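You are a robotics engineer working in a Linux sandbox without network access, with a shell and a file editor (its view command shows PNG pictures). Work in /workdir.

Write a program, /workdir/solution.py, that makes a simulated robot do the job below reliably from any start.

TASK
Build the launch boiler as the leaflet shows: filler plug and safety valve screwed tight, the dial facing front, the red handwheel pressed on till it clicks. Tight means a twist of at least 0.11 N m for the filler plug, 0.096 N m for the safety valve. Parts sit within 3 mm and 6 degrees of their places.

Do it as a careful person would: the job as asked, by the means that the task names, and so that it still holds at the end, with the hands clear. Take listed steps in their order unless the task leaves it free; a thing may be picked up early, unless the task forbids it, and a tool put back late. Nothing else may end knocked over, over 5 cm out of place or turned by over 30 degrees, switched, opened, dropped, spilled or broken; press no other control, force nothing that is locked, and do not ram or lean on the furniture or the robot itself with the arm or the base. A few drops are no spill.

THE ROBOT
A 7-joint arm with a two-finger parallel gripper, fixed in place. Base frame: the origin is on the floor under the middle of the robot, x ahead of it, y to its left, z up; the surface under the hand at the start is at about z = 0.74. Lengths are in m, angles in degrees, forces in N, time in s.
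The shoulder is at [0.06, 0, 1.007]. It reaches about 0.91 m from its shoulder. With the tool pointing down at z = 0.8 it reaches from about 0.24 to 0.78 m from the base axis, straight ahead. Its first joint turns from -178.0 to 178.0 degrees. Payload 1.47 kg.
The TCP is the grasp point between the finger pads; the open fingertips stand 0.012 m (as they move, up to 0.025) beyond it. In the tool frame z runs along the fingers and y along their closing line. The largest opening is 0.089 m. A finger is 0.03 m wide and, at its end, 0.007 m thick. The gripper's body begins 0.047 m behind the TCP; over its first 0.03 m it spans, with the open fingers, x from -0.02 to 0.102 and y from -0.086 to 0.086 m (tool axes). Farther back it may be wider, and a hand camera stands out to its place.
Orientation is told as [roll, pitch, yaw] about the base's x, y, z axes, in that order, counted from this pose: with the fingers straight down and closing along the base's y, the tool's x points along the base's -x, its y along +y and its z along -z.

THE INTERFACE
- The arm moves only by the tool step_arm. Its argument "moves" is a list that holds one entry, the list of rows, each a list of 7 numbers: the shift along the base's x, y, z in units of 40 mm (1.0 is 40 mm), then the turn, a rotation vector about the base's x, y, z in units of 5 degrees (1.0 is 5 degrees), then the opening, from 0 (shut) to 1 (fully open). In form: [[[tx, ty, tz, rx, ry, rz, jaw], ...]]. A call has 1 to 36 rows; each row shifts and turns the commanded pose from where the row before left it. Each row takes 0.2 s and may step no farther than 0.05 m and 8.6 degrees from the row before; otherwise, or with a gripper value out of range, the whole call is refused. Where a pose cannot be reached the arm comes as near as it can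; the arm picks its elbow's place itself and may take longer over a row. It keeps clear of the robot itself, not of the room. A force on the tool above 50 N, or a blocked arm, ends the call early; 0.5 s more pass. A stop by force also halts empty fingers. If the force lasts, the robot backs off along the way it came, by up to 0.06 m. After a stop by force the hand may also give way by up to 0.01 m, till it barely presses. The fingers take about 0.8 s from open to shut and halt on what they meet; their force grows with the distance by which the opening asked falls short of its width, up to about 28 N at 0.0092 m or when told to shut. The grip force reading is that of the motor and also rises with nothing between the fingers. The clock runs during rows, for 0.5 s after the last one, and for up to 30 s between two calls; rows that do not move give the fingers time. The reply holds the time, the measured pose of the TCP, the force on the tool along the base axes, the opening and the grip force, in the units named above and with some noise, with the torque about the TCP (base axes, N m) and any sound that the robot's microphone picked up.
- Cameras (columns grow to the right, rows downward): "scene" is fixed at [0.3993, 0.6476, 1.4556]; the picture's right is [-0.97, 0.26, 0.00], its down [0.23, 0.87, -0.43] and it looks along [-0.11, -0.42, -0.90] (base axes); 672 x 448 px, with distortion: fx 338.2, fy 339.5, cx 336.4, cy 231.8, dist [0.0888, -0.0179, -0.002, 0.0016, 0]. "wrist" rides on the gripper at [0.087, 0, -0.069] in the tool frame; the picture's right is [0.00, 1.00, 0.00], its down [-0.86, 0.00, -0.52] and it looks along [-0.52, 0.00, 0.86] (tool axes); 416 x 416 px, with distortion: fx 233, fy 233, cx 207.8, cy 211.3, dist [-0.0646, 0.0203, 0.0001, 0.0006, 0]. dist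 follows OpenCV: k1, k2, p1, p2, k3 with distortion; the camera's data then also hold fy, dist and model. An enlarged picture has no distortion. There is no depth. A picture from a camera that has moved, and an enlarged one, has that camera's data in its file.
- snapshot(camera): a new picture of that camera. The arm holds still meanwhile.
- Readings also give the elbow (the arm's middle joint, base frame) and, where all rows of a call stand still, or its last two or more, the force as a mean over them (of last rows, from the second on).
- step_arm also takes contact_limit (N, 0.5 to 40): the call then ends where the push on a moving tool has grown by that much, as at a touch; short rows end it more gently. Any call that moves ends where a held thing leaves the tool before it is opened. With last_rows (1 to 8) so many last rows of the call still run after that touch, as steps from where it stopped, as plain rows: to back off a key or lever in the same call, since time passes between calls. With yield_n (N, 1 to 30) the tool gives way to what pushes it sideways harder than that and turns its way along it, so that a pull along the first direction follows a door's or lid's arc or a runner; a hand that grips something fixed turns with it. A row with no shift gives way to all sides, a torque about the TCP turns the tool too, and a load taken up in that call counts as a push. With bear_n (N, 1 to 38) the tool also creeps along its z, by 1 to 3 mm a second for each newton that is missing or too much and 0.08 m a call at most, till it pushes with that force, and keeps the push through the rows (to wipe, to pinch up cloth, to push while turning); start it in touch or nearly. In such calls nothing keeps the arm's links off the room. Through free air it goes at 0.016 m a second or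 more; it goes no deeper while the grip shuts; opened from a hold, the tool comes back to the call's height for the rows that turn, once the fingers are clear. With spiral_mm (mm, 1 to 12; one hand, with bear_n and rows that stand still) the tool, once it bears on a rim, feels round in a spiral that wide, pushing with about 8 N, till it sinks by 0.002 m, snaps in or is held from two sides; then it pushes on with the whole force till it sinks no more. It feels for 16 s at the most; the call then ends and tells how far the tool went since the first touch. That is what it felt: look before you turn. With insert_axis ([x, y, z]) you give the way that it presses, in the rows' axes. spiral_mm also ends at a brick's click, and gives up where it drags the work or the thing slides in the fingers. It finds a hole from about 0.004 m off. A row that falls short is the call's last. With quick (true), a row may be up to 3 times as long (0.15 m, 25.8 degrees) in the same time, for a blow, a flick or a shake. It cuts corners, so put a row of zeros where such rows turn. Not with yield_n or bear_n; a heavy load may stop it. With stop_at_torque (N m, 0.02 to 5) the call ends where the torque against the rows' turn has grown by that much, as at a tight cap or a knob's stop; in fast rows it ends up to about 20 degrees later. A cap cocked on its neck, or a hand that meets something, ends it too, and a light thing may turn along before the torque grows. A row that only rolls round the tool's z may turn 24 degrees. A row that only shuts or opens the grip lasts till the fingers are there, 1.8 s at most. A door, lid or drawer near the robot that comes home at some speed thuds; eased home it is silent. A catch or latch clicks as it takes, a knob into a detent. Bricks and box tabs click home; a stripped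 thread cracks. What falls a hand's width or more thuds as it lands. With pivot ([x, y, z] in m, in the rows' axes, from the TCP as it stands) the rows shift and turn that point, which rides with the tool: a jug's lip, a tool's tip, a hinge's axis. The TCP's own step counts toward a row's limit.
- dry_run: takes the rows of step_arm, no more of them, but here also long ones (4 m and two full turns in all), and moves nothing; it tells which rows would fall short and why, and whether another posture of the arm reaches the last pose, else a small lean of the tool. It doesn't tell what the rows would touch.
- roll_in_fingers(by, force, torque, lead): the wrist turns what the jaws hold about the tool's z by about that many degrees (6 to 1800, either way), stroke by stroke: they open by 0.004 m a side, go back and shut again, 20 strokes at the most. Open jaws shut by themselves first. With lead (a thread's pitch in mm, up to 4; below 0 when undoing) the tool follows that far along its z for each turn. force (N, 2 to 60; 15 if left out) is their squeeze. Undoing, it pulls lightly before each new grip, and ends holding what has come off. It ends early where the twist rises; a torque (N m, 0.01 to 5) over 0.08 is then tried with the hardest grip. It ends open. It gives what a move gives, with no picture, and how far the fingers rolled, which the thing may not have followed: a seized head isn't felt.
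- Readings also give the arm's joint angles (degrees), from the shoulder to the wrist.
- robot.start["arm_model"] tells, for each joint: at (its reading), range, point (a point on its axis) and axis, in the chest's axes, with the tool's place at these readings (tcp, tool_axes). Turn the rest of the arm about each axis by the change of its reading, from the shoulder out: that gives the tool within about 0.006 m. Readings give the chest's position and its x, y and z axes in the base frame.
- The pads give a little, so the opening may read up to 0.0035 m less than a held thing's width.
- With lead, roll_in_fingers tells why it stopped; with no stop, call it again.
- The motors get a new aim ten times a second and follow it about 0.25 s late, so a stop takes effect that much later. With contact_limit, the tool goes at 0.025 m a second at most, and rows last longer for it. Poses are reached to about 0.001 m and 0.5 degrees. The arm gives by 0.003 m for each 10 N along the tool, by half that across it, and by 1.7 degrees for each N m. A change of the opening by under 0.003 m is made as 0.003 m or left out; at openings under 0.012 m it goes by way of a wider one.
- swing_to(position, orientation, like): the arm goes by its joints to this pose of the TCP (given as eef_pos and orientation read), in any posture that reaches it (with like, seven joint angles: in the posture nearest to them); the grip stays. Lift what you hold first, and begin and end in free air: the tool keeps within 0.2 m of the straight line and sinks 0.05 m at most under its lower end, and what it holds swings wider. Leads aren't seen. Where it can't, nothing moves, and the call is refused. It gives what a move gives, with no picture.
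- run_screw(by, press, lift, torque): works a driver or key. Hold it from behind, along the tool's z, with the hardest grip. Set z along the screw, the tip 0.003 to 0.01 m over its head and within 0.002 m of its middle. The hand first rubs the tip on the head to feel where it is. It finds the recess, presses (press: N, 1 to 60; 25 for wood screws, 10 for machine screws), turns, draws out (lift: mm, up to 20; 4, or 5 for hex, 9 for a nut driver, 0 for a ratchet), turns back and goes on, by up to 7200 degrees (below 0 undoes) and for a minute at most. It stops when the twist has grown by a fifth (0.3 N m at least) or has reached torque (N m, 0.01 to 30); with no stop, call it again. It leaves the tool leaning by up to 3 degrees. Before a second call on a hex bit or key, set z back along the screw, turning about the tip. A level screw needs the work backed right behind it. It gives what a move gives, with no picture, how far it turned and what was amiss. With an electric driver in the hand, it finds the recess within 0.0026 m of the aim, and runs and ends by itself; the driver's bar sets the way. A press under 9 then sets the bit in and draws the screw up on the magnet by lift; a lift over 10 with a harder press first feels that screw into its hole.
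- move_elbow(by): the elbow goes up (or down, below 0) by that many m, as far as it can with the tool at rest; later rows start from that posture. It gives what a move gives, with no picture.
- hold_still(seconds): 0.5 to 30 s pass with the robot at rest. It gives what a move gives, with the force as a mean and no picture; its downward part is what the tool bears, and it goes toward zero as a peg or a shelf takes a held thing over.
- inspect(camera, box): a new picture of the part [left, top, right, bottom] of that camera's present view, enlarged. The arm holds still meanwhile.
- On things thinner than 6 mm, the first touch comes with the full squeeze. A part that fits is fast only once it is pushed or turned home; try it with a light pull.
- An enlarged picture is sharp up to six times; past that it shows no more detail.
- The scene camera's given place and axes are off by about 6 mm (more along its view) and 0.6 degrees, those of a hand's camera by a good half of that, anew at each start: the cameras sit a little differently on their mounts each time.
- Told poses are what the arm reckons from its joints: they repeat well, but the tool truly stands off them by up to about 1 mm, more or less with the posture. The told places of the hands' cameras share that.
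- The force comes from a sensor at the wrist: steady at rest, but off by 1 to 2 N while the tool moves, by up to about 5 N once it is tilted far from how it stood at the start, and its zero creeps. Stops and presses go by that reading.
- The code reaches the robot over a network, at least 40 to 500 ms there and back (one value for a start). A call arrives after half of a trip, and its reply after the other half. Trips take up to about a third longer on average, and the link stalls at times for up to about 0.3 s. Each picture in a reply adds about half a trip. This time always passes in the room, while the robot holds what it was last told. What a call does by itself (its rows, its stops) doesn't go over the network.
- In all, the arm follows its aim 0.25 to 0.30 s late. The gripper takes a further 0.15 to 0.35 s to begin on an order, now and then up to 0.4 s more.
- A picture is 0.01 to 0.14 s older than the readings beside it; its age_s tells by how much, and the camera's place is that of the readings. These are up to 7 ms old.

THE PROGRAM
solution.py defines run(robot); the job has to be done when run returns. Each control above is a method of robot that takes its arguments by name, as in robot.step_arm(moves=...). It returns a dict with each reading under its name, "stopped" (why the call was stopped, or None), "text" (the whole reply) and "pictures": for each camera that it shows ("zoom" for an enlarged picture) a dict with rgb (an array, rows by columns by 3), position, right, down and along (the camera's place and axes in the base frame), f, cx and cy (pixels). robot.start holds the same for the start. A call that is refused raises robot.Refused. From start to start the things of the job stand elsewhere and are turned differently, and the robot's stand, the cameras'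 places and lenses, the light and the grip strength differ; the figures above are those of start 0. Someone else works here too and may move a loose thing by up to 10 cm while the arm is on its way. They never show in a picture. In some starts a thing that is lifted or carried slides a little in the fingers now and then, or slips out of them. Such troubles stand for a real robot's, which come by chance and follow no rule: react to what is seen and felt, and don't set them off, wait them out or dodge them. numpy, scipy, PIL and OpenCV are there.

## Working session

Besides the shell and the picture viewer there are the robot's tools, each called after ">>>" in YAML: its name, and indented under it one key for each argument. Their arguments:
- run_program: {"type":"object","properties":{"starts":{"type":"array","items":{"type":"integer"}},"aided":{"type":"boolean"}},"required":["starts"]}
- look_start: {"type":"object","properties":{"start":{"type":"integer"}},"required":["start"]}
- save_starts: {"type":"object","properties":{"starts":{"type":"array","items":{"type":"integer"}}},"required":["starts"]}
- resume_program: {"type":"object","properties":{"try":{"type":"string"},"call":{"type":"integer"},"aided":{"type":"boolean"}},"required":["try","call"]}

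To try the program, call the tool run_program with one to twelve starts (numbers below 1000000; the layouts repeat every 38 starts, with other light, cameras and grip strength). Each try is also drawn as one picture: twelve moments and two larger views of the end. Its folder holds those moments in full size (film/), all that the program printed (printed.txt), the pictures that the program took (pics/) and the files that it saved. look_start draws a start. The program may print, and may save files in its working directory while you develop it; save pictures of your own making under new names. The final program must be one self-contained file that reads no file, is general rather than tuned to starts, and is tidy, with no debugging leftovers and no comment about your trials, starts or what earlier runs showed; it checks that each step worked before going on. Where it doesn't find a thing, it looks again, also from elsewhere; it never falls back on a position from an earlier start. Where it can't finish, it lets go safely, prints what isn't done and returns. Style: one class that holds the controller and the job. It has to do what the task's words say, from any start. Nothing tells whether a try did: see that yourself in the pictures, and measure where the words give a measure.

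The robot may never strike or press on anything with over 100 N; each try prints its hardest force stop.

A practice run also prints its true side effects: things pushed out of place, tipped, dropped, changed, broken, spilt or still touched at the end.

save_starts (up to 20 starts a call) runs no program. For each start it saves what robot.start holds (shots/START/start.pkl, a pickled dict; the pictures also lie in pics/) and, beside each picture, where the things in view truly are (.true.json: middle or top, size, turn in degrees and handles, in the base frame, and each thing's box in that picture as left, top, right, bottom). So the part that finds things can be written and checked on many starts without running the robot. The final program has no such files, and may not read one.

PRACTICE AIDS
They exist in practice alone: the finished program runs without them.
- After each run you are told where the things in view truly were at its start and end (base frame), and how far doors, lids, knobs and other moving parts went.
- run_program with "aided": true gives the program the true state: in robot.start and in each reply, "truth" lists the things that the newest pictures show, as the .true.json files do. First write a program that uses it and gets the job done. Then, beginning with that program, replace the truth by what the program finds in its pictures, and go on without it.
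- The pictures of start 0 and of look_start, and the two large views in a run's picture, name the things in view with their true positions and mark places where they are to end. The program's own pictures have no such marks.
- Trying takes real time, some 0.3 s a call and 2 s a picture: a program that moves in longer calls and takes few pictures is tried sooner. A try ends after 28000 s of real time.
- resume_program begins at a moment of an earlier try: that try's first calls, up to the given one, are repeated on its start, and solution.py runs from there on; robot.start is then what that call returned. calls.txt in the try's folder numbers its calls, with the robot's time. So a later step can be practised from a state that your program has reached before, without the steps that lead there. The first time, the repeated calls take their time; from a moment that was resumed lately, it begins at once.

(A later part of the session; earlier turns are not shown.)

```bash
cd /workdir && sed -n 1,560p src/50_control.py
```

```text
# ------------------------------------------------------------------ the job

class Setback(Exception):
    """A step did not work out; the message says why."""


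class BoilerBuilder:
    """Drives the arm and builds the boiler."""

    def __init__(self, robot):
        self.robot = robot
        self.arm = arm_model(robot.start)
        self.note(robot.start)
        self.opening = OPEN
        self.lens = np.eye(4)
        self.camera = robot.start['pictures']['wrist']
        self.mounts = [inverse(self.tool) @ make_view(self.camera, self.lens).told]
        self.mount = self.mounts[0]
        self.table = 740.0
        self.things = {}
        self.held = None
        self.clutter = np.zeros((0, 3))
        self.clicked = False
        self.shaken = False
        self.unloaded = np.zeros(3)
        self.destination = None
        self.dead_ends = []
        self.trail = []  # DEV

    # -------------------------------------------------------------- moving

    def note(self, reply):
        self.reply = reply
        self.tool = pose(np.array(reply['eef_pos']) * 1000,
                         Rotation.from_euler('xyz', reply['orientation'], degrees=True).as_matrix()) @ TOOL_DOWN
        self.aim = self.tool
        self.joints = np.array(reply['joint angles'], float)
        self.width = reply['width'] * 1000
        self.force = np.array(reply['wrist_force'], float)
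        return reply

    def rows_to(self, poses, start):
        rows = []
        for T in poses:
            rows.append([*((T[:3, 3] - start[:3, 3]) / 40).tolist(),
                         *(rotation_vector(T[:3, :3] @ start[:3, :3].T) / 5).tolist(), float(self.opening / OPEN)])
            start = T
        return rows

    def follow(self, poses, step=40.0, rest=1, **options):
        """Moves the tool through the poses; gives the reason if it was stopped on the way."""
        way = [self.aim]
        for T in poses:
            way += between(way[-1], T, step, min(8.0, step))
        way += way[-1:] * rest
        for first in range(0, len(way) - 1, 36):
            self.step(self.rows_to(way[first + 1:first + 37], way[first]), **options)
            if self.reply['stopped']:
                return self.reply['stopped']
            self.aim = way[min(first + 36, len(way) - 1)]
        return None

    def step(self, rows, **options):
        """One call of the arm; a load that has left the fingers meanwhile is a setback."""
        try:
            self.note(self.robot.step_arm(moves=[rows], **options))
        except self.robot.Refused as refusal:
            raise Setback(f'the arm refused a move: {refusal}')
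        if 'heard' in self.reply['text']: self.say('heard', self.reply['text'].partition('heard:')[2])  # DEV
        if self.reply['stopped']: self.say('stopped:', self.reply['stopped'], self.force)  # DEV
        self.clicked |= any(sound in self.reply['text'].partition('heard:')[2] for sound in ('snap', 'click'))
        if self.held is not None and (self.width < self.opening + 1.5 or 'left the tool' in (self.reply['stopped'] or '')):
            self.lose_load()

    def lose_load(self):
        part, self.held, self.shaken, self.destination = self.held, None, True, None
        part.last_seen, part.T = (self.tool @ part.grip)[:3, 3], None
        raise Setback(f'the {part.name} slipped out of the fingers')

    def settle_at(self, tool, within=0.3):
        """Steps to a pose close by until the readings agree with it."""
        for _ in range(4):
            if apart(tool, self.tool) <= within or self.follow([tool @ inverse(self.tool) @ self.aim], step=4, rest=2):
                break

    def feel_to(self, tool, step):
        """Moves slowly to a pose close by; tells whether it got there without meeting anything."""
        return any(not self.follow([tool], step=step, contact_limit=limit) for limit in (4, 5))

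    def set_opening(self, opening):
        self.opening = float(np.clip(opening, 0, OPEN))
        self.follow([self.aim], rest=3)

    def obstacles(self, *without):
        """Points on everything that stands on the table."""
        return np.vstack([self.clutter] + [moved(thing.T, thing.shape.cloud) for thing in self.things.values()
                                           if thing.T is not None and thing is not self.held
                                           and not any(thing is other for other in without)])

    def ground_gap(self, points, rim=1.0):
        """The least height of a set of points over the table, or over the board with a rim round it."""
        level = np.full(points.shape[:-1], self.table)
        if 'board' in self.things:
            board = self.things['board']
            level[beyond(board.shape, moved(inverse(board.T), points)[..., :2]) < rim] += BOARD_THICKNESS
        return (points[..., 2] - level).min(-1)

    def room_at(self, tool, width, cloud):
        """The hand's clearance at a pose."""
        return min(hand_gaps(tool, width, cloud)[0], self.ground_gap(moved(tool, hand_corners(width))))

    def is_free(self, way, cloud, margin=8.0):
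        """Whether hand, load and forearm keep clear along a way of (tool pose, joints)."""
        for tool, joints in way:
            if self.room_at(tool, round(self.width), cloud) < margin:
                return False
            if self.held is not None:
                T, shape = tool @ self.held.grip, self.held.shape
                if min(beyond(shape, moved(inverse(T), cloud)).min(), self.ground_gap(moved(T, shape.cloud))) < margin:
                    return False
            if joints is not None and not self.forearm_is_clear(joints, cloud):
                return False
        return True

    def forearm_is_clear(self, joints, cloud):
        points = forward(self.arm, joints)[1]
        links = np.vstack([np.linspace(points[3], points[5], 8), points[6:]])
        high = cloud[cloud[:, 2] > links[:, 2].min() - 85]
        return links[:, 2].min() > self.table + 95 and not (np.linalg.norm(high[:, None] - links, axis=2) < 85).any()

    def raised(self, tool, height, seed):
        """A reachable pose over the given one, drawn toward the robot if need be, and its joints."""
        inward = unit((self.arm.points[0] - tool[:3, 3]) * (1, 1, 0))
        for pull in (0, 20, 45, 80, 120):
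            T = pose(Z * max(0, height - tool[2, 3]) + inward * pull) @ tool
            joints = joints_for(self.arm, T, seed)
            if joints is not None:
                return T, joints
        return None

    def routes(self, goal):
        """Clear ways to the goal: up as far as is needed, across as the joints turn, and down; or out and in along the fingers too."""
        if apart(goal, self.tool) < 15:
            yield [goal]
        end, cloud = joints_for(self.arm, goal), self.obstacles()
        near = np.linalg.norm((goal - self.tool)[:2, 3]) < 70
        for out, back in ((0, 0), (0, 50), (40, 0), (40, 50)) if end is not None else ():
            start, finish = self.tool @ shift(z=-out), goal @ shift(z=-back)
            for height in self.table + np.array([0, 90, 130, 170, 210, 250, 290, 340][0 if near else 2:]):
                first, last = self.raised(start, height, self.joints), self.raised(finish, height, end)
                if first is None or last is None:
                    continue
                count = int(max(np.linalg.norm(last[0][:3, 3] - first[0][:3, 3]) / 15, abs(last[1] - first[1]).max() / 4)) + 1
                across = [(forward(self.arm, q)[0], q) for q in np.linspace(first[1], last[1], count + 1)[1:-1]]
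                rise, descent = [start, first[0]][out == 0:], [last[0], finish, goal][::1 + (back == 0)]
                legs = poses_on([self.tool] + rise)[1:] + poses_on(descent)[:-1]
                if self.is_free(across[1:], cloud) and self.is_free([(T, None) for T in legs], cloud, 1.0):
                    yield rise + [T for T, _ in across[1::2]] + descent

    def can_follow(self, way):
        """Asks the arm whether it would get along the way, for it also keeps clear of itself."""
        way = way[::-1][::1 + len(way) // 37][::-1]
        try:
            return 'fall short' not in self.robot.dry_run(moves=[self.rows_to(way, self.aim)])['text']
        except self.robot.Refused:
            return False

    def come_to_rest(self):
        """In free air the pose asked for is the one that is read; presses and stops leave the two apart."""
        if apart(self.aim, self.tool) > 1.5:
            self.follow([self.aim], rest=2)
            self.aim = self.tool

    def travel(self, goal, speed=40.0):
        """Takes the tool through free air to the goal."""
        self.destination = goal
        for attempt in range(3):
            self.come_to_rest()
            way = next(filter(self.can_follow, islice(self.routes(goal), 4)), None)
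            stopped = self.follow(way, step=speed) if way else 'no clear way'
            if not stopped:
                if apart(self.aim, self.tool) > 1.5: self.say('off by', departure(self.aim, self.tool))  # DEV
                self.come_to_rest()
                if 1.5 < apart(goal, self.tool) < 25:
                    stopped = self.follow([goal], step=10)
            if not stopped and apart(goal, self.tool) < 4:
                return
            self.say('travel:', stopped, '%.1f' % apart(goal, self.tool), np.round(self.joints), np.round(joints_for(self.arm, goal) if way else 0))  # DEV
            if attempt < 2:
                self.reset_posture(goal)
        raise Setback(f'the arm did not get there: {stopped or "it fell short"}')

    def ill_luck(self, tool):
        """What it costs to go again near poses at which the present step has come to nothing."""
        return 1.5 * sum(np.linalg.norm((T - tool)[:3, 3]) < 80 and np.linalg.norm(rotation_vector(inverse(T) @ tool)) < 20
                         for T in self.dead_ends)

    def rise(self):
        """Takes the hand gently out from between things, and high over the table."""
        outward, cloud = unit((self.tool[:3, 3] - self.arm.points[0]) * (1, 1, 0)), self.obstacles()
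        starts = [self.tool @ shift(z=-30), shift(z=30) @ self.tool, pose(30 * Z + 30 * outward) @ self.tool]
        for start in sorted(starts, key=lambda T: -round(self.room_at(T, round(self.width), cloud) / 10)):
            high = self.raised(start, self.table + 320, self.joints)
            if high is not None and self.can_follow([start, high[0]]):
                if not self.follow([start], step=5, rest=0, contact_limit=10):
                    self.follow([high[0]], step=25)
                return

    def reset_posture(self, goal):
        """Rises, and swings by the joints to an elbow-up posture high over the goal."""
        self.rise()
        last = self.raised(goal, self.table + 340, None)
        if last is not None and self.tool[2, 3] > self.table + 220:
            T, joints = last
            orientation = Rotation.from_matrix((T @ TOOL_DOWN)[:3, :3]).as_euler('xyz', degrees=True)
            try:
                self.note(self.robot.swing_to(position=(T[:3, 3] / 1000).tolist(), orientation=orientation.tolist(),
                                              like=joints.tolist()))
            except self.robot.Refused:
                pass

    # -------------------------------------------------------------- looking

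    def look(self, points=None, detail=None):
        """A picture from the hand's camera, enlarged about the points; in several parts if `detail` (mm a pixel) needs it."""
        wrist = self.camera
        size = np.array(wrist['rgb'].shape[1::-1])
        low, high, side = np.zeros(2), size, size.min()
        if points is not None:
            p = moved(inverse(self.tool @ self.mount @ self.lens), points)
            rays = p[:, :2] / np.maximum(p[:, 2:], 1.0)
            square = np.minimum((rays ** 2).sum(1, keepdims=True), 2.0)
            pixels = rays * (1 + wrist['dist'][0] * square + wrist['dist'][1] * square ** 2) * wrist['f'] + (wrist['cx'], wrist['cy'])
            low, high = (pixels.min(0) - 4).clip(0, size), (pixels.max(0) + 4).clip(0, size)
            side = np.clip(min(max(high - low), detail * side * wrist['f'] / p[:, 2].mean() if detail else side), 70, side)
        counts = np.maximum(1, np.ceil((high - low - 0.15 * side) / (side - 6))).astype(int)
        us, vs = (np.clip((low[k] + high[k] - side) / 2 + (np.arange(n) - (n - 1) / 2) * (side - 6), 0, size[k] - side)
                  for k, n in enumerate(counts))
        picture = stitched([self.robot.inspect(camera='wrist', box=[int(u), int(v), int(u) + int(side), int(v) + int(side)])
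                            ['pictures']['zoom'] for v in vs for u in us])
        view = make_view(picture, self.lens)
        if len(self.mounts) < 30:
            self.mounts.append(inverse(self.tool) @ view.told)
            self.mount = pose(np.median([T[:3, 3] for T in self.mounts], axis=0),
                              Rotation.from_matrix([T[:3, :3] for T in self.mounts]).mean().as_matrix())
        self.tool = view.tool = view.told @ inverse(self.mount)
        view.width = self.width
        view.blockers = [(hand_model(round(self.width, 1)), view.tool)]
        self.keep(view, picture)  # DEV
        return view

    def viewpoint(self, target, azimuth, elevation, distance, above):
        """The tool pose from which the camera sees the target along the azimuth, so far above its picture's middle."""
        slope = angle_between(self.mount[:3, 2], Z)
        R = turn(Z, azimuth) @ turn(Y, elevation - 90 + slope - above) @ TOOL_DOWN
        ray = (turn(Z, azimuth) @ turn(Y, elevation))[:3, 0]
        return pose(np.asarray(target) - ray * distance - R[:3, :3] @ self.mount[:3, 3]) @ R

    def go_to_viewpoint(self, target, azimuth, elevation, distance, above=6.0, subject=None):
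        """Goes to the clear and comfortable viewpoint that comes nearest to the one asked for."""
        cloud, choices = self.obstacles(), []
        others = self.obstacles(subject) - target
        others = others[others[:, 2] > 0]
        for swerve in (0, 20, -20, 45, -45, 75, -75, 110, -110):
            for flatter in (0, 10, 20, -10, -20):
                for farther in (0, 50, 100):
                    tool = self.viewpoint(target, azimuth + swerve, elevation - flatter, distance + farther, above)
                    choices.append((abs(swerve) / 30 + abs(flatter) / 12 + farther / 50 + self.ill_luck(tool), tool))
        best = (np.inf, None)
        for cost, tool in sorted(choices, key=lambda choice: choice[0]):
            if subject is not None and cost < best[0]:
                ray = unit((tool @ self.mount)[:3, 3] - target)
                aside = np.linalg.norm(np.cross(others[others @ ray > 10], ray), axis=1).min(initial=99)
                cost += max(0, 15 - aside) / 4
            if cost < best[0]:
                joints = joints_for(self.arm, tool)
                if cost + awkwardness(joints) < best[0] and self.is_free([(tool, joints)], cloud, 14):
< truncated lines 278-326 >
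...), 0.25)
            view.blockers = []
            fingers.append([shape, view.tool, [view], (1e-3,) * 6])
        every, tries = views + [finger[2][0] for finger in fingers], []
        for depth in range(-12, 13, 3):
            lens = fit_lens(fingers, every, shift(z=depth), (8, 4, 2.5, 1.5, 1, 0.7))
            tries.append((sum(edge_support(*finger[:3])[0] for finger in fingers), lens))
        things = [[bedplate.shape, T, views, (8, 8, 0.01, 0.01, 0.01, 3)]] + fingers
        lens = fit_lens(things, every, max(tries, key=lambda one: one[0])[1], (7, 5, 3))
        things[0][3] = (8, 8, 8, 0.01, 0.01, 3)
        lens = fit_lens(things, every, lens, (2.5, 1.5, 1, 0.7, 0.5))
        T = things[0][1]
        support = [edge_support(*thing[:3])[0] for thing in things]
        print('lens', lens[:3, 3].round(1), rotation_vector(lens).round(2), T[:3, 3].round(1), np.round(support, 2))  # DEV
        if support[0] < 0.5 or min(support) < 0.35:
            return False
        self.lens, self.table = lens, T[2, 3] - 2 * BOARD_THICKNESS
        bedplate.T, self.things['board'].T = T, T @ shift(z=-BOARD_THICKNESS)
        return True

    def sweep(self, swerve=0):
        """Fine pictures of the board and the table round it, each spot from two or more sides, and wide ones."""
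        board = self.things['board'].T
        views, wide_views = [], []
        for xs, azimuth in (((-270, 30, 330), 180), ((330, 30, -270), 0)):
            for x in xs:
                self.go_to_viewpoint(moved(board, (x, -30, 0)), heading(board[:3, 0]) + azimuth + swerve, 66, 430, 8)
                views.append(self.look(moved(board, [(x + dx, y, 0) for dx in (-175, 175) for y in (-245, 195)]), 0.62))
                wide_views.append(self.look())
        return views, wide_views

    def prepare(self, views, *subjects):
        """Copies of the views that have their paints and know what may stand in the way of the subjects."""
        blockers = [(thing.shape, self.tool @ thing.grip if thing is self.held else thing.T) for thing in self.things.values()
                    if thing.T is not None and thing.kind not in ('board', 'bedplate', 'racks')
                    and not any(thing is subject for subject in subjects)]
        for view in views:
            if view.paints is None:
                view.paints = paint_maps(view, self.wood)
            open_pixels(view)
        return [SimpleNamespace(**{**vars(view), 'blockers': view.blockers[:1] + blockers}) for view in views]

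    def steady(self, views):
        """Corrects each view's camera by the board and the bedplate."""
        for view in views:
            fit_lens([[self.things[name].shape, self.things[name].T, [view], (1e-3,) * 6] for name in ('board', 'bedplate')],
                     [view], self.lens, (4, 2.5, 1.5, 1), (0.7, 0.15))
        return views

    def survey(self):
        """Looks the table over and finds the leaflet and the parts."""
        board = self.things['board'].T
        views, wide_views = self.sweep()
        self.wood = wood_tone(views, board)
        leaflet = leaflet_guess(wide_views, board, self.wood)
        self.add('leaflet', 'leaflet', fit(SHAPES['leaflet'], leaflet, wide_views, (8, 5, 3, 2), (8, 5, 5, 1, 0.3, 2)))
        self.add('racks', 'racks', board)
        for name, _, _ in STEPS:
            self.add(name, name.rstrip(' 12'), board @ RACKED[name] if name in RACKED else None)
        found = self.find_missing(self.steady(views), (-440, 500), (-242, 215))
        for part in [self.things[name] for name, _, _ in STEPS if name not in RACKED]:
            try:
                if part.name not in found or found[part.name].support < 0.55 or found[part.name].outside > 0.3:
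                    self.locate(part)
            except Setback as setback:
                print(setback)
        self.clutter = np.zeros((0, 3))

    def find_missing(self, views, xs, ys, perched=False):
        """Looks for all parts whose place is not known, in a stretch of the board's frame; gives the sightings by name."""
        missing, found = [thing for thing in self.things.values() if thing.T is None], {}
        known = [(thing.shape, thing.T) for thing in self.things.values()
                 if thing.T is not None and thing.kind not in ('board', 'racks')]
        for one in find_parts([thing.kind for thing in missing], self.prepare(views), self.things['board'].T,
                              np.arange(*xs, 2.0), np.arange(*ys, 2.0), known, perched):
            part = next(thing for thing in missing if thing.kind == one.kind and thing.T is None)
            part.T, found[part.name] = one.T, one
            self.say('found', one.kind, self.where(one.T), 's%.2f i%.2f o%.2f' % (one.support, one.inside, one.outside))  # DEV
        return found

    def views_round(self, centre, extent, swerve, elevation):
        """Pictures from three sides of a box with the given centre and half sizes in the board's frame."""
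        board, views = self.things['board'].T, []
        middle, corners = moved(board, centre), moved(board, centre + np.where(CORNERS, extent, np.negative(extent)))
        for azimuth, slope in ((-50, elevation), (10, 85), (50, elevation)):
            self.go_to_viewpoint(middle, heading(middle) + azimuth + swerve / 2, slope, 360)
            views.append(self.look(corners, 0.6))
        return views

    def search_for(self, part):
        """Looks for a part round the place where it was last seen, then all over the table; it may also lie on the boiler."""
        board, swerve = self.things['board'].T, (0, 40, -40, 75, -75)[part.searches % 5]
        part.searches += 1
        if part.last_seen is not None:
            x, y, _ = moved(inverse(board), part.last_seen)
            part.last_seen, perched = None, beyond(SHAPES['bedplate'], np.array([x, y])) < 70
            views = self.views_round((x, y, 0), (130, 130, 0), swerve, 56)
            if perched:
                views += self.views_round(*BOILER, swerve, 50)
            self.find_missing(self.steady(views), (x - 150, x + 150), (y - 150, y + 150), perched)
        if part.T is None:
            views = self.steady(self.sweep(swerve)[0] + self.views_round(*BOILER, -swerve, 50))
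            self.check_places(views)
            self.find_missing(views, (-480, 540), (-242, 240), True)
        if part.T is None:
            raise Setback(f'the {part.name} was not found')

    def check_places(self, views):
        """Forgets the places of loose parts that the views show to be empty."""
        for part in self.things.values():
            if part.kind in KINDS and part.T is not None and part.host is None and part is not self.held:
                middle = moved(part.T, part.shape.middle)
                own = best_views(self.prepare(views, part), middle, 2)
                if own and in_sight(own[0], moved(part.T, part.shape.cloud[::20])).mean() > 0.7:
                    one = fitted(part.kind, part.T, own, (3, 2, 1.2), (1.5, 1.5, 0.5, 2, 2, 2))
                    if one.support < 0.33 and one.inside < one.outside + 0.15:
                        self.say('gone', part.name, 's%.2f i%.2f o%.2f' % (one.support, one.inside, one.outside))  # DEV
                        part.T, part.last_seen = None, middle

    def look_at(self, part, T, margin=8.0):
        return self.look(moved(T, np.where(CORNERS, part.shape.high + margin, part.shape.low - margin)))

    def locate(self, part):
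        """Finds where a part lies now, from above and from the side; gives the views."""
        searches = part.searches
        for _ in range(4):
            if part.T is None:
                part.last_seen = part.last_seen if part.searches == searches else None
                self.search_for(part)
            middle = moved(part.T, part.shape.middle)
            self.go_to_viewpoint(middle, heading(middle) + 50, 85, 240, subject=part)
            self.check_places([self.look(middle + 150 * sphere(20) * (1, 1, 0))])
            for other in [thing for thing in self.things.values() if thing.T is None and thing.last_seen is not None]:
                if other is not part and other.T is None and np.linalg.norm(other.last_seen - middle) < 200:
                    self.search_for(other)
            if part.T is None:
                continue
            views = [self.look_at(part, part.T, 12)]
            azimuth, normal = heading(middle) - 50, part.T[:3, 1]
            if part.kind in ('shield', 'bend') and abs(normal[2]) < 0.7:
                azimuth = heading(normal * np.sign(normal @ (turn(Z, azimuth)[:3, 0] - 10 * Z)))
            self.go_to_viewpoint(middle, azimuth, 48, 150 + part.shape.reach, subject=part)
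            views = self.prepare(views + [self.look_at(part, part.T, 12)], part)
            for view in views:
                view.play = 0.6
            one = max((fitted(part.kind, part.T, views, (*wide, 2, 1.2, 0.7)) for wide in ((4, 3), ())), key=lambda one: one.worth)
            rivals = [one] + sightings(part.kind, [middle], views, self.things['board'].T)[:1]
            one = max([one] + [polished(part.kind, rival.T, views) for rival in rivals], key=lambda one: one.worth)
            self.say('located', part.name, self.where(one.T), 's%.2f i%.2f o%.2f' % (one.support, one.inside, one.outside), 'moved %.1f' % np.linalg.norm(moved(one.T, part.shape.middle) - middle))  # DEV
            singles = [edge_support(part.shape, one.T, [view]) for view in one.views]
            if one.support > max(0.42, 0.95 - one.inside + one.outside) and has_its_paint(one, 0) \
                    and all(support > 0.3 or count < 20 for support, count in singles):
                part.T = one.T
                return views
            part.T, part.last_seen = None, middle
        raise Setback(f'the {part.name} was not made out')

    # -------------------------------------------------------------- choosing a grip

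    def stance(self, hold, T, cloud, drop):
        """For each offset of a hold on a part at T: what it costs, the opening to come or go with, and the lift it needs."""
        tool = T @ hold.frame
        corners = moved(tool, hand_corners(hold.width))
        corners = corners[corners[:, 2] < corners[:, 2].min() + 14]
        floor = self.ground_gap(corners + (hold.offsets @ tool[:3, :3].T)[:, None])
        lift = np.clip(1.5 - floor, 0, drop)
        costs, openings = np.full((2, len(floor)), np.inf)
        usable = floor + lift > -0.1
        if usable.any():
            shut = hand_gaps(tool, hold.width, cloud, hold.offsets[usable], most=8.0)
            for spare, penalty in ((6.5, 0), (3.0, 0.4), (1.8, 2.0)):
                opening = min(OPEN, hold.width + 2 * spare)
                gap = np.minimum(shut, hand_gaps(tool, opening, cloud, hold.offsets[usable], most=8.0))
                cost = np.full(len(floor), np.inf)
                cost[usable] = np.where(gap > 1, 2 / np.maximum(gap, 1), np.inf) + penalty
                openings[cost < costs], costs = opening, np.minimum(cost, costs)
        return costs + 1 / np.maximum(floor + lift, 0.5) + lift / 3, openings, lift

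    def posture_cost(self, tool, cloud):
        """What it costs the arm to stand at a pose, from which it must be able to draw back and to rise."""
        joints = joints_for(self.arm, tool)
        if joints is None or not self.forearm_is_clear(joints, cloud) or not self.raised(tool, tool[2, 3] + 30, joints):
            return np.inf
        near, far = (awkwardness(joints_for(self.arm, tool @ shift(z=-back), joints)) for back in (40, 60))
        return max(awkwardness(joints), near, min(far, near + 2)) + self.ill_luck(tool)

    def best_stances(self, hold, poses, cloud, bound, drop=0.0):
        """For each offset of a hold, the cheapest of the part's (cost, pose) pairs: its cost, pose and opening."""
        best, openings, chosen = np.full(len(hold.costs), np.inf), np.zeros(len(hold.costs)), np.zeros((len(hold.costs), 4, 4))
        for extra, T in poses:
            extra += lean_cost(T @ hold.frame)
            if extra >= bound:
                continue
            costs, opening, lift = self.stance(hold, T, cloud, drop)
            costs += np.linalg.norm(hold.centres @ (T @ hold.frame)[:2, :3].T, axis=1) / 60
            better = costs + extra < np.minimum(best, bound)
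            if better.any():
                costs += extra + self.posture_cost(T @ hold.frame @ pose(hold.offsets[np.where(better, costs, np.inf).argmin()]), cloud)
                better = costs < best
                best[better], openings[better], chosen[better] = costs[better], opening[better], T
                chosen[better, 2, 3] += lift[better]
        return best, chosen, openings

    def plan_move(self, part, T, goals, bound, drop=0.0):
        """The cheapest grip that takes the part from T to one of the (cost, pose) pairs which goals(hold) gives."""
        traits, cloud = KINDS[part.kind], self.obstacles(part)
        T = shift(z=np.clip(-self.ground_gap(moved(T, part.shape.cloud), -3), 0, 2)) @ T
        if traits.round and abs(T[2, 2]) < 0.95:
            T = T @ turn(Z, heading(T[2, :2]) + 90 * (part.kind == 'valve'))
        starts = [(0, about_middle(part.kind, T, flip) @ spin) for flip in traits.flips
                  for spin in (traits.turns if traits.round else traits.turns[:1])]
        hopes = [(hold.costs.min() + min(lean_cost(start @ hold.frame) for _, start in starts)
                  + min((cost + lean_cost(goal @ hold.frame) for cost, goal in goals(hold)), default=np.inf), hold)
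                 for hold in holds(part.kind)]
        plan = None
        for hope, hold in sorted(hopes, key=lambda one: one[0]):
            if hope + 0.7 >= bound:
                break
            taking, start, opening = self.best_stances(hold, starts, cloud, bound)
            taking += part.tried_holds[hold.width, hold.pitch]
            if taking.min() < bound:
                leaving, goal, release = self.best_stances(hold, goals(hold), cloud, bound - taking.min(), drop)
                k = (hold.costs + taking + leaving).argmin()
                if hold.costs[k] + taking[k] + leaving[k] < bound:
                    bound = hold.costs[k] + taking[k] + leaving[k]
                    plan = SimpleNamespace(cost=bound, start=start[k], goal=goal[k], opening=opening[k], release=release[k],
                                           width=hold.width, grip=inverse(hold.frame @ pose(hold.offsets[k])), pitch=hold.pitch,
                                           contact=hold.centres[k] - hold.offsets[k], spin=None)
        return plan

    def crowding(self, part, spots):
        """How awkward it is to take a part from each of the spots: for the things round it, the board's edge and the reach."""
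        board, cloud = self.things['board'], self.obstacles(part)
        room = cKDTree(cloud[:, :2]).query(spots[:, :2])[0]
        tall = cKDTree(cloud[cloud[:, 2] > board.T[2, 3] + 25, :2]).query(spots[:, :2])[0]
```

```bash
cd /workdir && sed -n 276,328p src/50_control.py
```

```text
                joints = joints_for(self.arm, tool)
                if cost + awkwardness(joints) < best[0] and self.is_free([(tool, joints)], cloud, 14):
                    best = (cost + awkwardness(joints), tool)
        if best[1] is None:
            raise Setback('no place to look from')
        self.travel(best[1])

    def add(self, name, kind, T):
        self.things[name] = SimpleNamespace(name=name, kind=kind, shape=SHAPES[kind], T=T, last_seen=None, host=None,
                                            done=False, tries=0, searches=0, doubts=0, tried_holds=Counter())
        return self.things[name]

    def board_views(self):
        """Pictures that may show the board: the fixed camera's, then the hand's from one place after another."""
        size = self.robot.start['pictures']['scene']['rgb'].shape[1::-1]
        yield make_view(self.robot.inspect(camera='scene', box=[0, 0, *size])['pictures']['zoom'], np.eye(4))
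        for azimuth in (30, 0, 60, -30):
            tool = self.viewpoint(moved(turn(Z, azimuth), (480, 0, self.table)), azimuth + 90, 70, 520, 5)
            self.reset_posture(tool)
            self.travel(tool)
            yield self.look()

    def find_bedplate(self):
        """Finds the board roughly, then the bedplate on it and how the camera sits on the hand."""
        for view in self.board_views():
            middle = onto_level(view, view.centre, self.table + BOARD_THICKNESS)
            board = board_guess(view, pose(middle), 420, range(0, 360, 3), 6.0)
            self.add('board', 'board', board)
            self.add('bedplate', 'bedplate', board @ shift(z=BOARD_THICKNESS))
            self.clutter = moved(board, UNSEEN)
            try:
                if self.calibrate():
                    return
            except Setback:
                pass
        raise Setback('the bedplate was not found')

    def calibrate(self):
        """Fits the camera's seat to views of the fingers and from all round the bedplate; tells whether they agree."""
        bedplate = self.things['bedplate']
        T, views, fingers = bedplate.T, [], []
        for azimuth, elevation in ((180, 80), (180, 48), (-90, 86), (0, 48), (0, 88), (-90, 64)):
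            self.go_to_viewpoint(moved(T, (30, -5, 0)), heading(T[:3, 0]) + azimuth, elevation, 270 if views else 350)
            views.append(self.look(moved(T, bedplate.shape.cloud * (1.1 if views else 1.4))))
            if len(views) == 1:
                T = board_guess(views[0], T, 50, range(-5, 6), 2.0)
            views.append(self.look(moved(T, [(x, y, 5) for x in (-80, 80) for y in (-45, 45)])))
        for opening in (30, OPEN):
            self.set_opening(opening)
            shape = hand_model(round(self.width, 1), 3)
            view = self.look(moved(self.tool, shape.cloud), 0.25)
            view.blockers = []
            fingers.append([shape, view.tool, [view], (1e-3,) * 6])
```

```bash
cd /workdir && sed -n 560,830p src/50_control.py
```

```text
        tall = cKDTree(cloud[cloud[:, 2] > board.T[2, 3] + 25, :2]).query(spots[:, :2])[0]
        outside = beyond(board.shape, moved(inverse(board.T), spots)[:, :2]).clip(0)
        return (40 / np.maximum(room - 0.7 * min(part.shape.reach, 50), 3) + 80 / np.maximum(tall, 8) + outside / 15
                + abs(np.linalg.norm(spots[:, :2], axis=1) - 500) / 150)

    def free_spots(self, part, count):
        """Places on the board with room to put a part down, best first."""
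        spots = moved(self.things['board'].T, [(x, y, 0) for x in range(-300, 400, 10) for y in range(-180, 90, 10)])
        costs, chosen = self.crowding(part, spots), []
        for _ in range(count):
            chosen.append(spots[costs.argmin()])
            costs[np.linalg.norm(spots - chosen[-1], axis=1) < 90] = np.inf
        return chosen

    def resting(self, part, spot, attitude):
        """The pose of a part that is turned so and touches the ground at the spot."""
        T = attitude @ pose(-part.shape.middle)
        return pose(spot - Z * moved(T, part.shape.cloud)[:, 2].min()) @ T

    def has_room(self, part, T, *but):
        """Whether nothing is in the way of a part at the pose but the given things and the board."""
        others = self.obstacles(part, self.things['board'], *but)
        return cKDTree(moved(T, part.shape.cloud)).query(others, distance_upper_bound=5)[0].min() > 2

    def plan_onward(self, part, T, bound):
        """An easy move into the part's seat if there is one; else one that stands it up; else a harder one into its seat."""
        return self.plan_final(part, T, 7) or self.plan_standing(part, T) or self.plan_final(part, T, bound)

    def plan_final(self, part, T, bound, spins=None):
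        seat = self.seat(part)
        goals = [(0, seat @ spin) for spin in spins or KINDS[part.kind].turns]
        plan = self.plan_move(part, T, lambda hold: goals, bound)
        if plan is not None:
            plan.spin = inverse(seat) @ plan.goal
        return plan

    def plan_standing(self, part, T):
        """A move that stands the part up, to be gripped anew.

        It goes on the board or in its holder; a shield on end against a saddle, the dial into its socket facing another way."""
        shape, board = part.shape, self.things['board'].T
        if part.kind == 'dial':
            return self.plan_final(part, T, 14, [turn(Z, angle) for angle in (90, 180, 270)])
        if part.kind in ('barrel', 'bend', 'shield'):
            places = [board @ RACKED[part.name] @ spin for spin in KINDS[part.kind].turns]
            if part.kind == 'shield':
                places = [self.things['bedplate'].T @ turn(Z, side) @ shift(83, horn, 0.4) @ turn(Y, -11) @ turn(Z, face)
                          @ shift(25, 0, 50) @ turn(Y, -90) @ about(shape.middle, turn(Y, end))
                          for side in (0, 180) for horn in (28, -28) for face in (90, -90) for end in (0, 180)]
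            if any(apart(place, T) < 15 for place in places):
                return None
            holders = [self.things[name] for name in ('racks', 'bedplate', 'saddle 1', 'saddle 2')]
            sequels = [(self.plan_final(part, place, 14), place) for place in places if self.has_room(part, place, *holders)]
            places = [(sequel.cost / 2, place) for sequel, place in sequels if sequel]
            return self.plan_move(part, T, lambda hold: places, 16)
        base = shape.cloud[shape.cloud[:, 2] < shape.low[2] + 0.1, :2].max(0).min()
        lean = 0.45 * heading((shape.middle[2] - shape.low[2], base))
        if lean < 7 and part.kind != 'saddle':
            return None
        spots = self.free_spots(part, 2)

        @lru_cache(None)
        def goals(axis, sign):
            return [(rank / 3 + share ** 3 / 2, self.resting(part, spot, turn(Z, yaw) @ turn(axis, -sign * lean * share)))
                    for rank, spot in enumerate(spots) for share in (0, 1, 1.7)[:1 + 2 * abs(sign)] for yaw in range(0, 360, 30)]
        return self.plan_move(part, T, lambda hold: goals(tuple(hold.axis), int(np.sign(hold.pitch))), 12, 5.0)

    def plan(self, part):
        """The next move for a part; if going on from where it lies is hard, one that lays it down handier."""
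        plan = self.plan_onward(part, part.T, 14)
        if plan is None or plan.cost > 10.5:
            return self.plan_lying(part, plan.cost + 2 if plan else 30) or plan
        return plan

    def plan_lying(self, part, bound):
        """A move that lays the part down in the open, and costs less than the bound together with the move after it."""
        flat = X if KINDS[part.kind].round and part.kind != 'valve' else KINDS[part.kind].lands[0].axis
        attitudes, spots = [swing(flat, Z), swing(-flat, Z)], self.free_spots(part, 4)
        if part.kind == 'barrel':
            attitudes = [turn(Z, heading(part.T[:3, 0])) @ turn(X, 70 * np.sign(part.T[2, 1]))]
            spots.append(np.r_[moved(part.T, part.shape.middle)[:2], self.table + BOARD_THICKNESS])
        groups = [[self.resting(part, spot, turn(Z, yaw) @ attitude) for spot in spots]
                  for attitude in attitudes for yaw in range(0, 360, 45)]
        groups = [[T for T in group if self.has_room(part, T)] for group in groups]
        best = None
        while any(groups) and (best is None or bound - best.cost > 6):
            plan = self.plan_move(part, part.T, lambda hold: [(0, T) for group in groups for T in group], min(16, bound - 3), 3.0)
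            if plan is None:
                break
            sequel = self.plan_onward(part, plan.goal, 10)
            if sequel and plan.cost + sequel.cost < bound:
                best, bound = plan, plan.cost + sequel.cost
            groups = [group for group in groups if all(apart(T, plan.goal) > 5 for T in group)]
        return best

    def push_ways(self, part):
        """The (cost, direction, length) of straight pushes that take a part to more open ground, best first."""
        cloud, own = self.obstacles(part), moved(part.T, part.shape.cloud)
        middle, heights = moved(part.T, part.shape.middle), cloud[:, 2] - own[:, 2].min()
        walls = cKDTree(cloud[(heights > 2.5) & (heights < max(14, np.ptp(own[:, 2]))), :2])
        core = (middle + 0.6 * (own[::7] - middle))[:, :2]
        least = min(0.7 * walls.query(core)[0].min(), 0.35 * part.shape.reach)
        ways = [(way, length) for way in (turn(Z, yaw)[:3, 0] for yaw in range(0, 360, 15)) for length in (20, 40, 60)
                if walls.query(core + np.arange(0, length + 1, 2)[:, None, None] * way[:2])[0].min() > least]
        costs = self.crowding(part, np.array([middle] + [middle + way * length for way, length in ways]))
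        return sorted(((cost + length / 50, way, length) for cost, (way, length) in zip(costs[1:], ways) if cost < costs[0] + 1),
                      key=lambda one: one[0])

    def plan_push(self, part):
        """Tool poses from and to which the shut fingers push a part that cannot be gripped where it lies."""
        cloud, own = self.obstacles(part), moved(part.T, part.shape.cloud)
        middle, floor, height = moved(part.T, part.shape.middle), own[:, 2].min(), np.ptp(own[:, 2])
        near = cloud[np.linalg.norm(cloud - middle, axis=1) < 380]
        leans = [turn(Y, pitch) for pitch in (0, 25, -25, 50, -50, 68, -68)] + [turn(X, roll) for roll in (20, -20, 40, -40)]
        choices = [(cost + lean_cost(lean @ TOOL_DOWN) + abs(side) / 12 + 2 * share + spin % 90 / 60, way, length, spin, lean, side, share)
                   for cost, way, length in self.push_ways(part) for spin in range(0, 360, 45) for lean in leans
                   for side in (0, 8, -8) for share in (0.15, 0.6)]
        for _, way, length, spin, lean, side, share in sorted(choices, key=lambda choice: choice[0]):
            R = turn(Z, heading(way) + spin) @ lean @ TOOL_DOWN
            tips = moved(R, hand_corners(0))
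            tips = tips[tips[:, 2] < tips[:, 2].min() + max(2, min(height, 20) * (1 - share))]
            aside = np.cross(Z, way)
            start = pose(way * ((own @ way).min() - (tips @ way).max() - 2.5) + aside * (middle @ aside + side - (tips @ aside).mean())
                         + Z * (floor + max(1.8, share * min(height, 20)) - tips[:, 2].min())) @ R
            path = [pose(way * s) @ start for s in np.arange(0, length + 4, 4)]
            lifted = [T @ shift(z=-z) for T in (start, path[-1]) for z in (15, 30, 45)]
            if all(self.room_at(T, 0, near) > 1.2 for T in path + lifted) and hand_gaps(start, 0, own)[0] > 1 \
                    and self.posture_cost(start, cloud) + self.posture_cost(path[-1], cloud) < 4:
                return start, path[-1]
        raise Setback(f'there is no grip for the {part.name}')

    # -------------------------------------------------------------- handling

    def reach_for(self, part, plan, views):
        """Looks at a part once more from just over it, and puts the open fingers round it."""
        tool = plan.start @ inverse(plan.grip)
        own = moved(inverse(tool), moved(plan.start, part.shape.cloud))
        back = shift(z=np.clip(own[:, 2].min() - tip_reach(plan.opening) - 10, -70, -25))
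        while joints_for(self.arm, tool @ back) is None and back[2, 3] < -20:
            back = back @ shift(z=5)
        self.set_opening(plan.opening)
        self.travel(tool @ back)
        last = self.prepare([self.look_at(part, part.T)], part)
        one = fitted(part.kind, part.T, last + views, (2, 1.2, 0.7, 0.5), (2, 2, 2, 3, 3, 3))
        support, count = edge_support(part.shape, one.T, last)
        self.say('hover', self.where(one.T), 's%.2f last %.2f' % (one.support, support))  # DEV
        if support < 0.35 and count > 15:
            part.T, part.last_seen, self.destination = None, tool[:3, 3], None
            raise Setback(f'the {part.name} is no longer there')
        tool, part.T = one.T @ inverse(part.T) @ tool, one.T @ inverse(part.T) @ plan.start
        self.follow([tool @ back], step=10, rest=0)
        if not (self.feel_to(tool @ shift(z=-8), 4) and self.feel_to(tool, 1.5)) and apart(tool, self.tool) > 2.5:
            self.follow([self.tool @ back], step=10)
            raise Setback(f'the fingers met something on the way to the {part.name}')
        self.settle_at(tool, 0.5)

    def pick(self, part, plan, views):
        """Takes a part as planned and lifts it clear."""
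        self.reach_for(part, plan, views)
        if np.ptp(moved(part.T, part.shape.cloud)[:, 2]) < 7.5 or self.ground_gap(moved(self.tool, [plan.contact])) < 6:
            self.set_opening(min(plan.opening, plan.width + 6))
            self.bear_down(2, 4)
            self.say('touch down', self.where(inverse(plan.start @ inverse(plan.grip)) @ self.tool, 1), self.force)  # DEV
        x, _, z = moved(inverse(self.tool) @ part.T @ inverse(plan.grip), plan.contact) - plan.contact
        self.set_opening(plan.width - 12)
        self.say('grip', 'w%.1f of %.1f' % (self.width, plan.width), self.reply['grasp_force'], self.force, np.round((x, z), 1))  # DEV
        if abs(self.width - plan.width) > 3:
            self.let_go(plan.opening)
            raise Setback(f'the fingers missed the {part.name}')
        part.grip, part.contact, part.room, self.held = shift(x, 0, z) @ plan.grip, plan.contact, plan.opening, part
        out = part.T[:3, 2] if part.T[2, 2] > 0.99 else Z
        if self.follow([pose(out * 14) @ self.aim], step=3, rest=0, contact_limit=18):
            self.let_go(plan.opening)
            raise Setback(f'the {part.name} did not come free')
        above = self.raised(self.aim, self.aim[2, 3] + 25, self.joints)
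        if above is not None:
            self.follow([above[0]], step=10, rest=0)
        self.mishap(part, plan)  # DEV

    def push(self, part):
        """Pushes a part into the open with the shut fingers."""
        start, end = self.plan_push(part)
        self.say('push', self.where(start), self.where(end))  # DEV
        self.set_opening(0)
        self.travel(start @ shift(z=-45))
        if self.feel_to(start, 3):
            self.follow([end], step=3, contact_limit=8)
        part.T, part.last_seen = None, moved(part.T, part.shape.middle) + (self.tool - start)[:3, 3]
        self.follow([pose(2 * unit((start - end)[:3, 3])) @ self.tool @ shift(z=-z) for z in (0, 45)], step=8)

    def let_go(self, opening):
        """Opens the fingers and draws them away."""
        if self.held is not None:
            self.held.T, self.held = self.tool @ self.held.grip, None
        self.set_opening(opening)
        self.follow([self.aim @ shift(z=-12)], step=4, rest=0)
        self.follow([self.aim @ shift(z=-28)], step=12)

    def check_grip(self, part):
        """Sees how the held part sits between the fingers, where it may have slid down or tipped; gives the view."""
        view = self.look_at(part, self.tool @ part.grip, 12)
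        T, own = self.tool @ part.grip, self.prepare([view], part)
        pads = self.tool @ pose(part.contact) @ turn(Y, heading(-self.tool[2, [2, 0]]))

        def best(slides, reaches, give, edges=1):
            fits = [fitted(part.kind, pads @ slide @ inverse(pads) @ T, own, reaches, give, pads) for slide in slides]
            for one in fits:
                one.support *= min(1, one.count / max(edges, 1)) ** 0.5
            return max(fits, key=lambda one: one.support - 0.008 * apart(pads, one.T @ inverse(T) @ pads))

        one = best([shift(0, y, z) for y in (0, -0.8, 0.8) for z in (0, 3, 6, 9)], (1.5, 1, 0.7, 0.5), (0.5, 0.7, 1, 0.7, 0.3, 0.7))
        if one.support < 0.9:
            pitches = (-5, 5, -12, 12, -22, 22) + (-35, 35, -50, 50, -70, 70) * bool(one.support < 0.5)
            tipped = best([shift(z=z) @ turn(Y, pitch) for z in (0, 6) for pitch in pitches],
                          (4, 2.5, 1.5, 1, 0.7, 0.5), (1, 0.7, 4, 1, 10, 1), min(one.count, 90))
            self.say('pitch? s%.2f vs %.2f' % (tipped.support, one.support), self.where(inverse(pads) @ tipped.T @ inverse(T) @ pads, 1)) if tipped.support > one.support + 0.04 else 0  # DEV
            one = tipped if tipped.support > one.support + 0.1 else one
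        self.say('in hand s%.2f' % one.support, self.where(inverse(pads) @ one.T @ inverse(T) @ pads, 1))  # DEV
        if one.support < 0.35:
            raise Setback(f'the {part.name} has turned in the fingers')
        part.grip = inverse(self.tool) @ one.T
        return view

    def height_over(self, goal):
        return (self.tool @ self.held.grip - goal)[2, 3]

    def lower(self, goal, entry, push=5.0):
        """Lowers the held part toward its goal, giving way to what it touches, until it bears; it is rocked where it sticks."""
        rocking = [turn(axis, angle) for axis in (Z, X, Y) for angle in (0.8, -1.6, 0.8)]
        stalls, last = 0, np.inf
        for _ in range(40):
            force, away = self.force - self.unloaded, (self.tool @ self.held.grip - goal)[:3, 3]
            bearing = force[2] > 0.55 * push
            stalls, last = (stalls + 1) * (bearing and away[2] > last - 0.25), away[2]
            self.trail.append('%.1f,%.1f,%.1f:%.1f,%.1f,%.1f' % (*away, *force))  # DEV
            if away[2] < -4 or bearing and away[2] < min(2.2, entry / 2.5) or stalls > 1 and not rocking:
                break
            free = np.linalg.norm(force) < 1 and away[2] > entry - 1
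            aside = -away[:2].clip(-1.5, 1.5) if free else (force[:2] / 4).clip(-0.6, 0.6)
            down = np.clip((push - force[2]) / 2.2, -1, 2) + free * (away[2] > entry + 4)
            rock = goal @ rocking.pop(0) @ inverse(goal) if stalls > 1 else np.eye(4)
            self.follow([shift(*aside, -down) @ rock @ self.aim], step=1.6, rest=2)
        self.say('lower', *self.trail); self.trail.clear()  # DEV

    def weigh(self):
        """Notes the force on the tool at rest and out of touch."""
        self.follow([self.aim], rest=2)
        self.unloaded = self.force

    def bear_down(self, force, rows=8, **options):
        self.step(self.rows_to([self.aim] * rows, self.aim), bear_n=force, insert_axis=[0, 0, -1], **options)

    def ease(self):
        """Takes the load off the tool."""
        force = self.force - self.unloaded
        if np.linalg.norm(force) > 1.5:
            self.follow([pose((force - Z * min(1.0, force[2])) / (6, 6, 3)) @ self.aim], step=1.6, rest=2)

    def set_down(self, goal, opening):
        """Puts the held part down at a pose other than its seat."""
        part = self.held
        self.travel(shift(z=25 + KINDS[part.kind].entry) @ goal @ inverse(part.grip), 25)
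        try:
            self.check_grip(part)
        except Setback as setback:
            print(setback)
        self.follow([shift(z=18) @ goal @ inverse(part.grip)], step=4, contact_limit=4)
        self.weigh()
        self.lower(goal, 9, 3.0)
        self.ease()
        self.let_go(opening)
```

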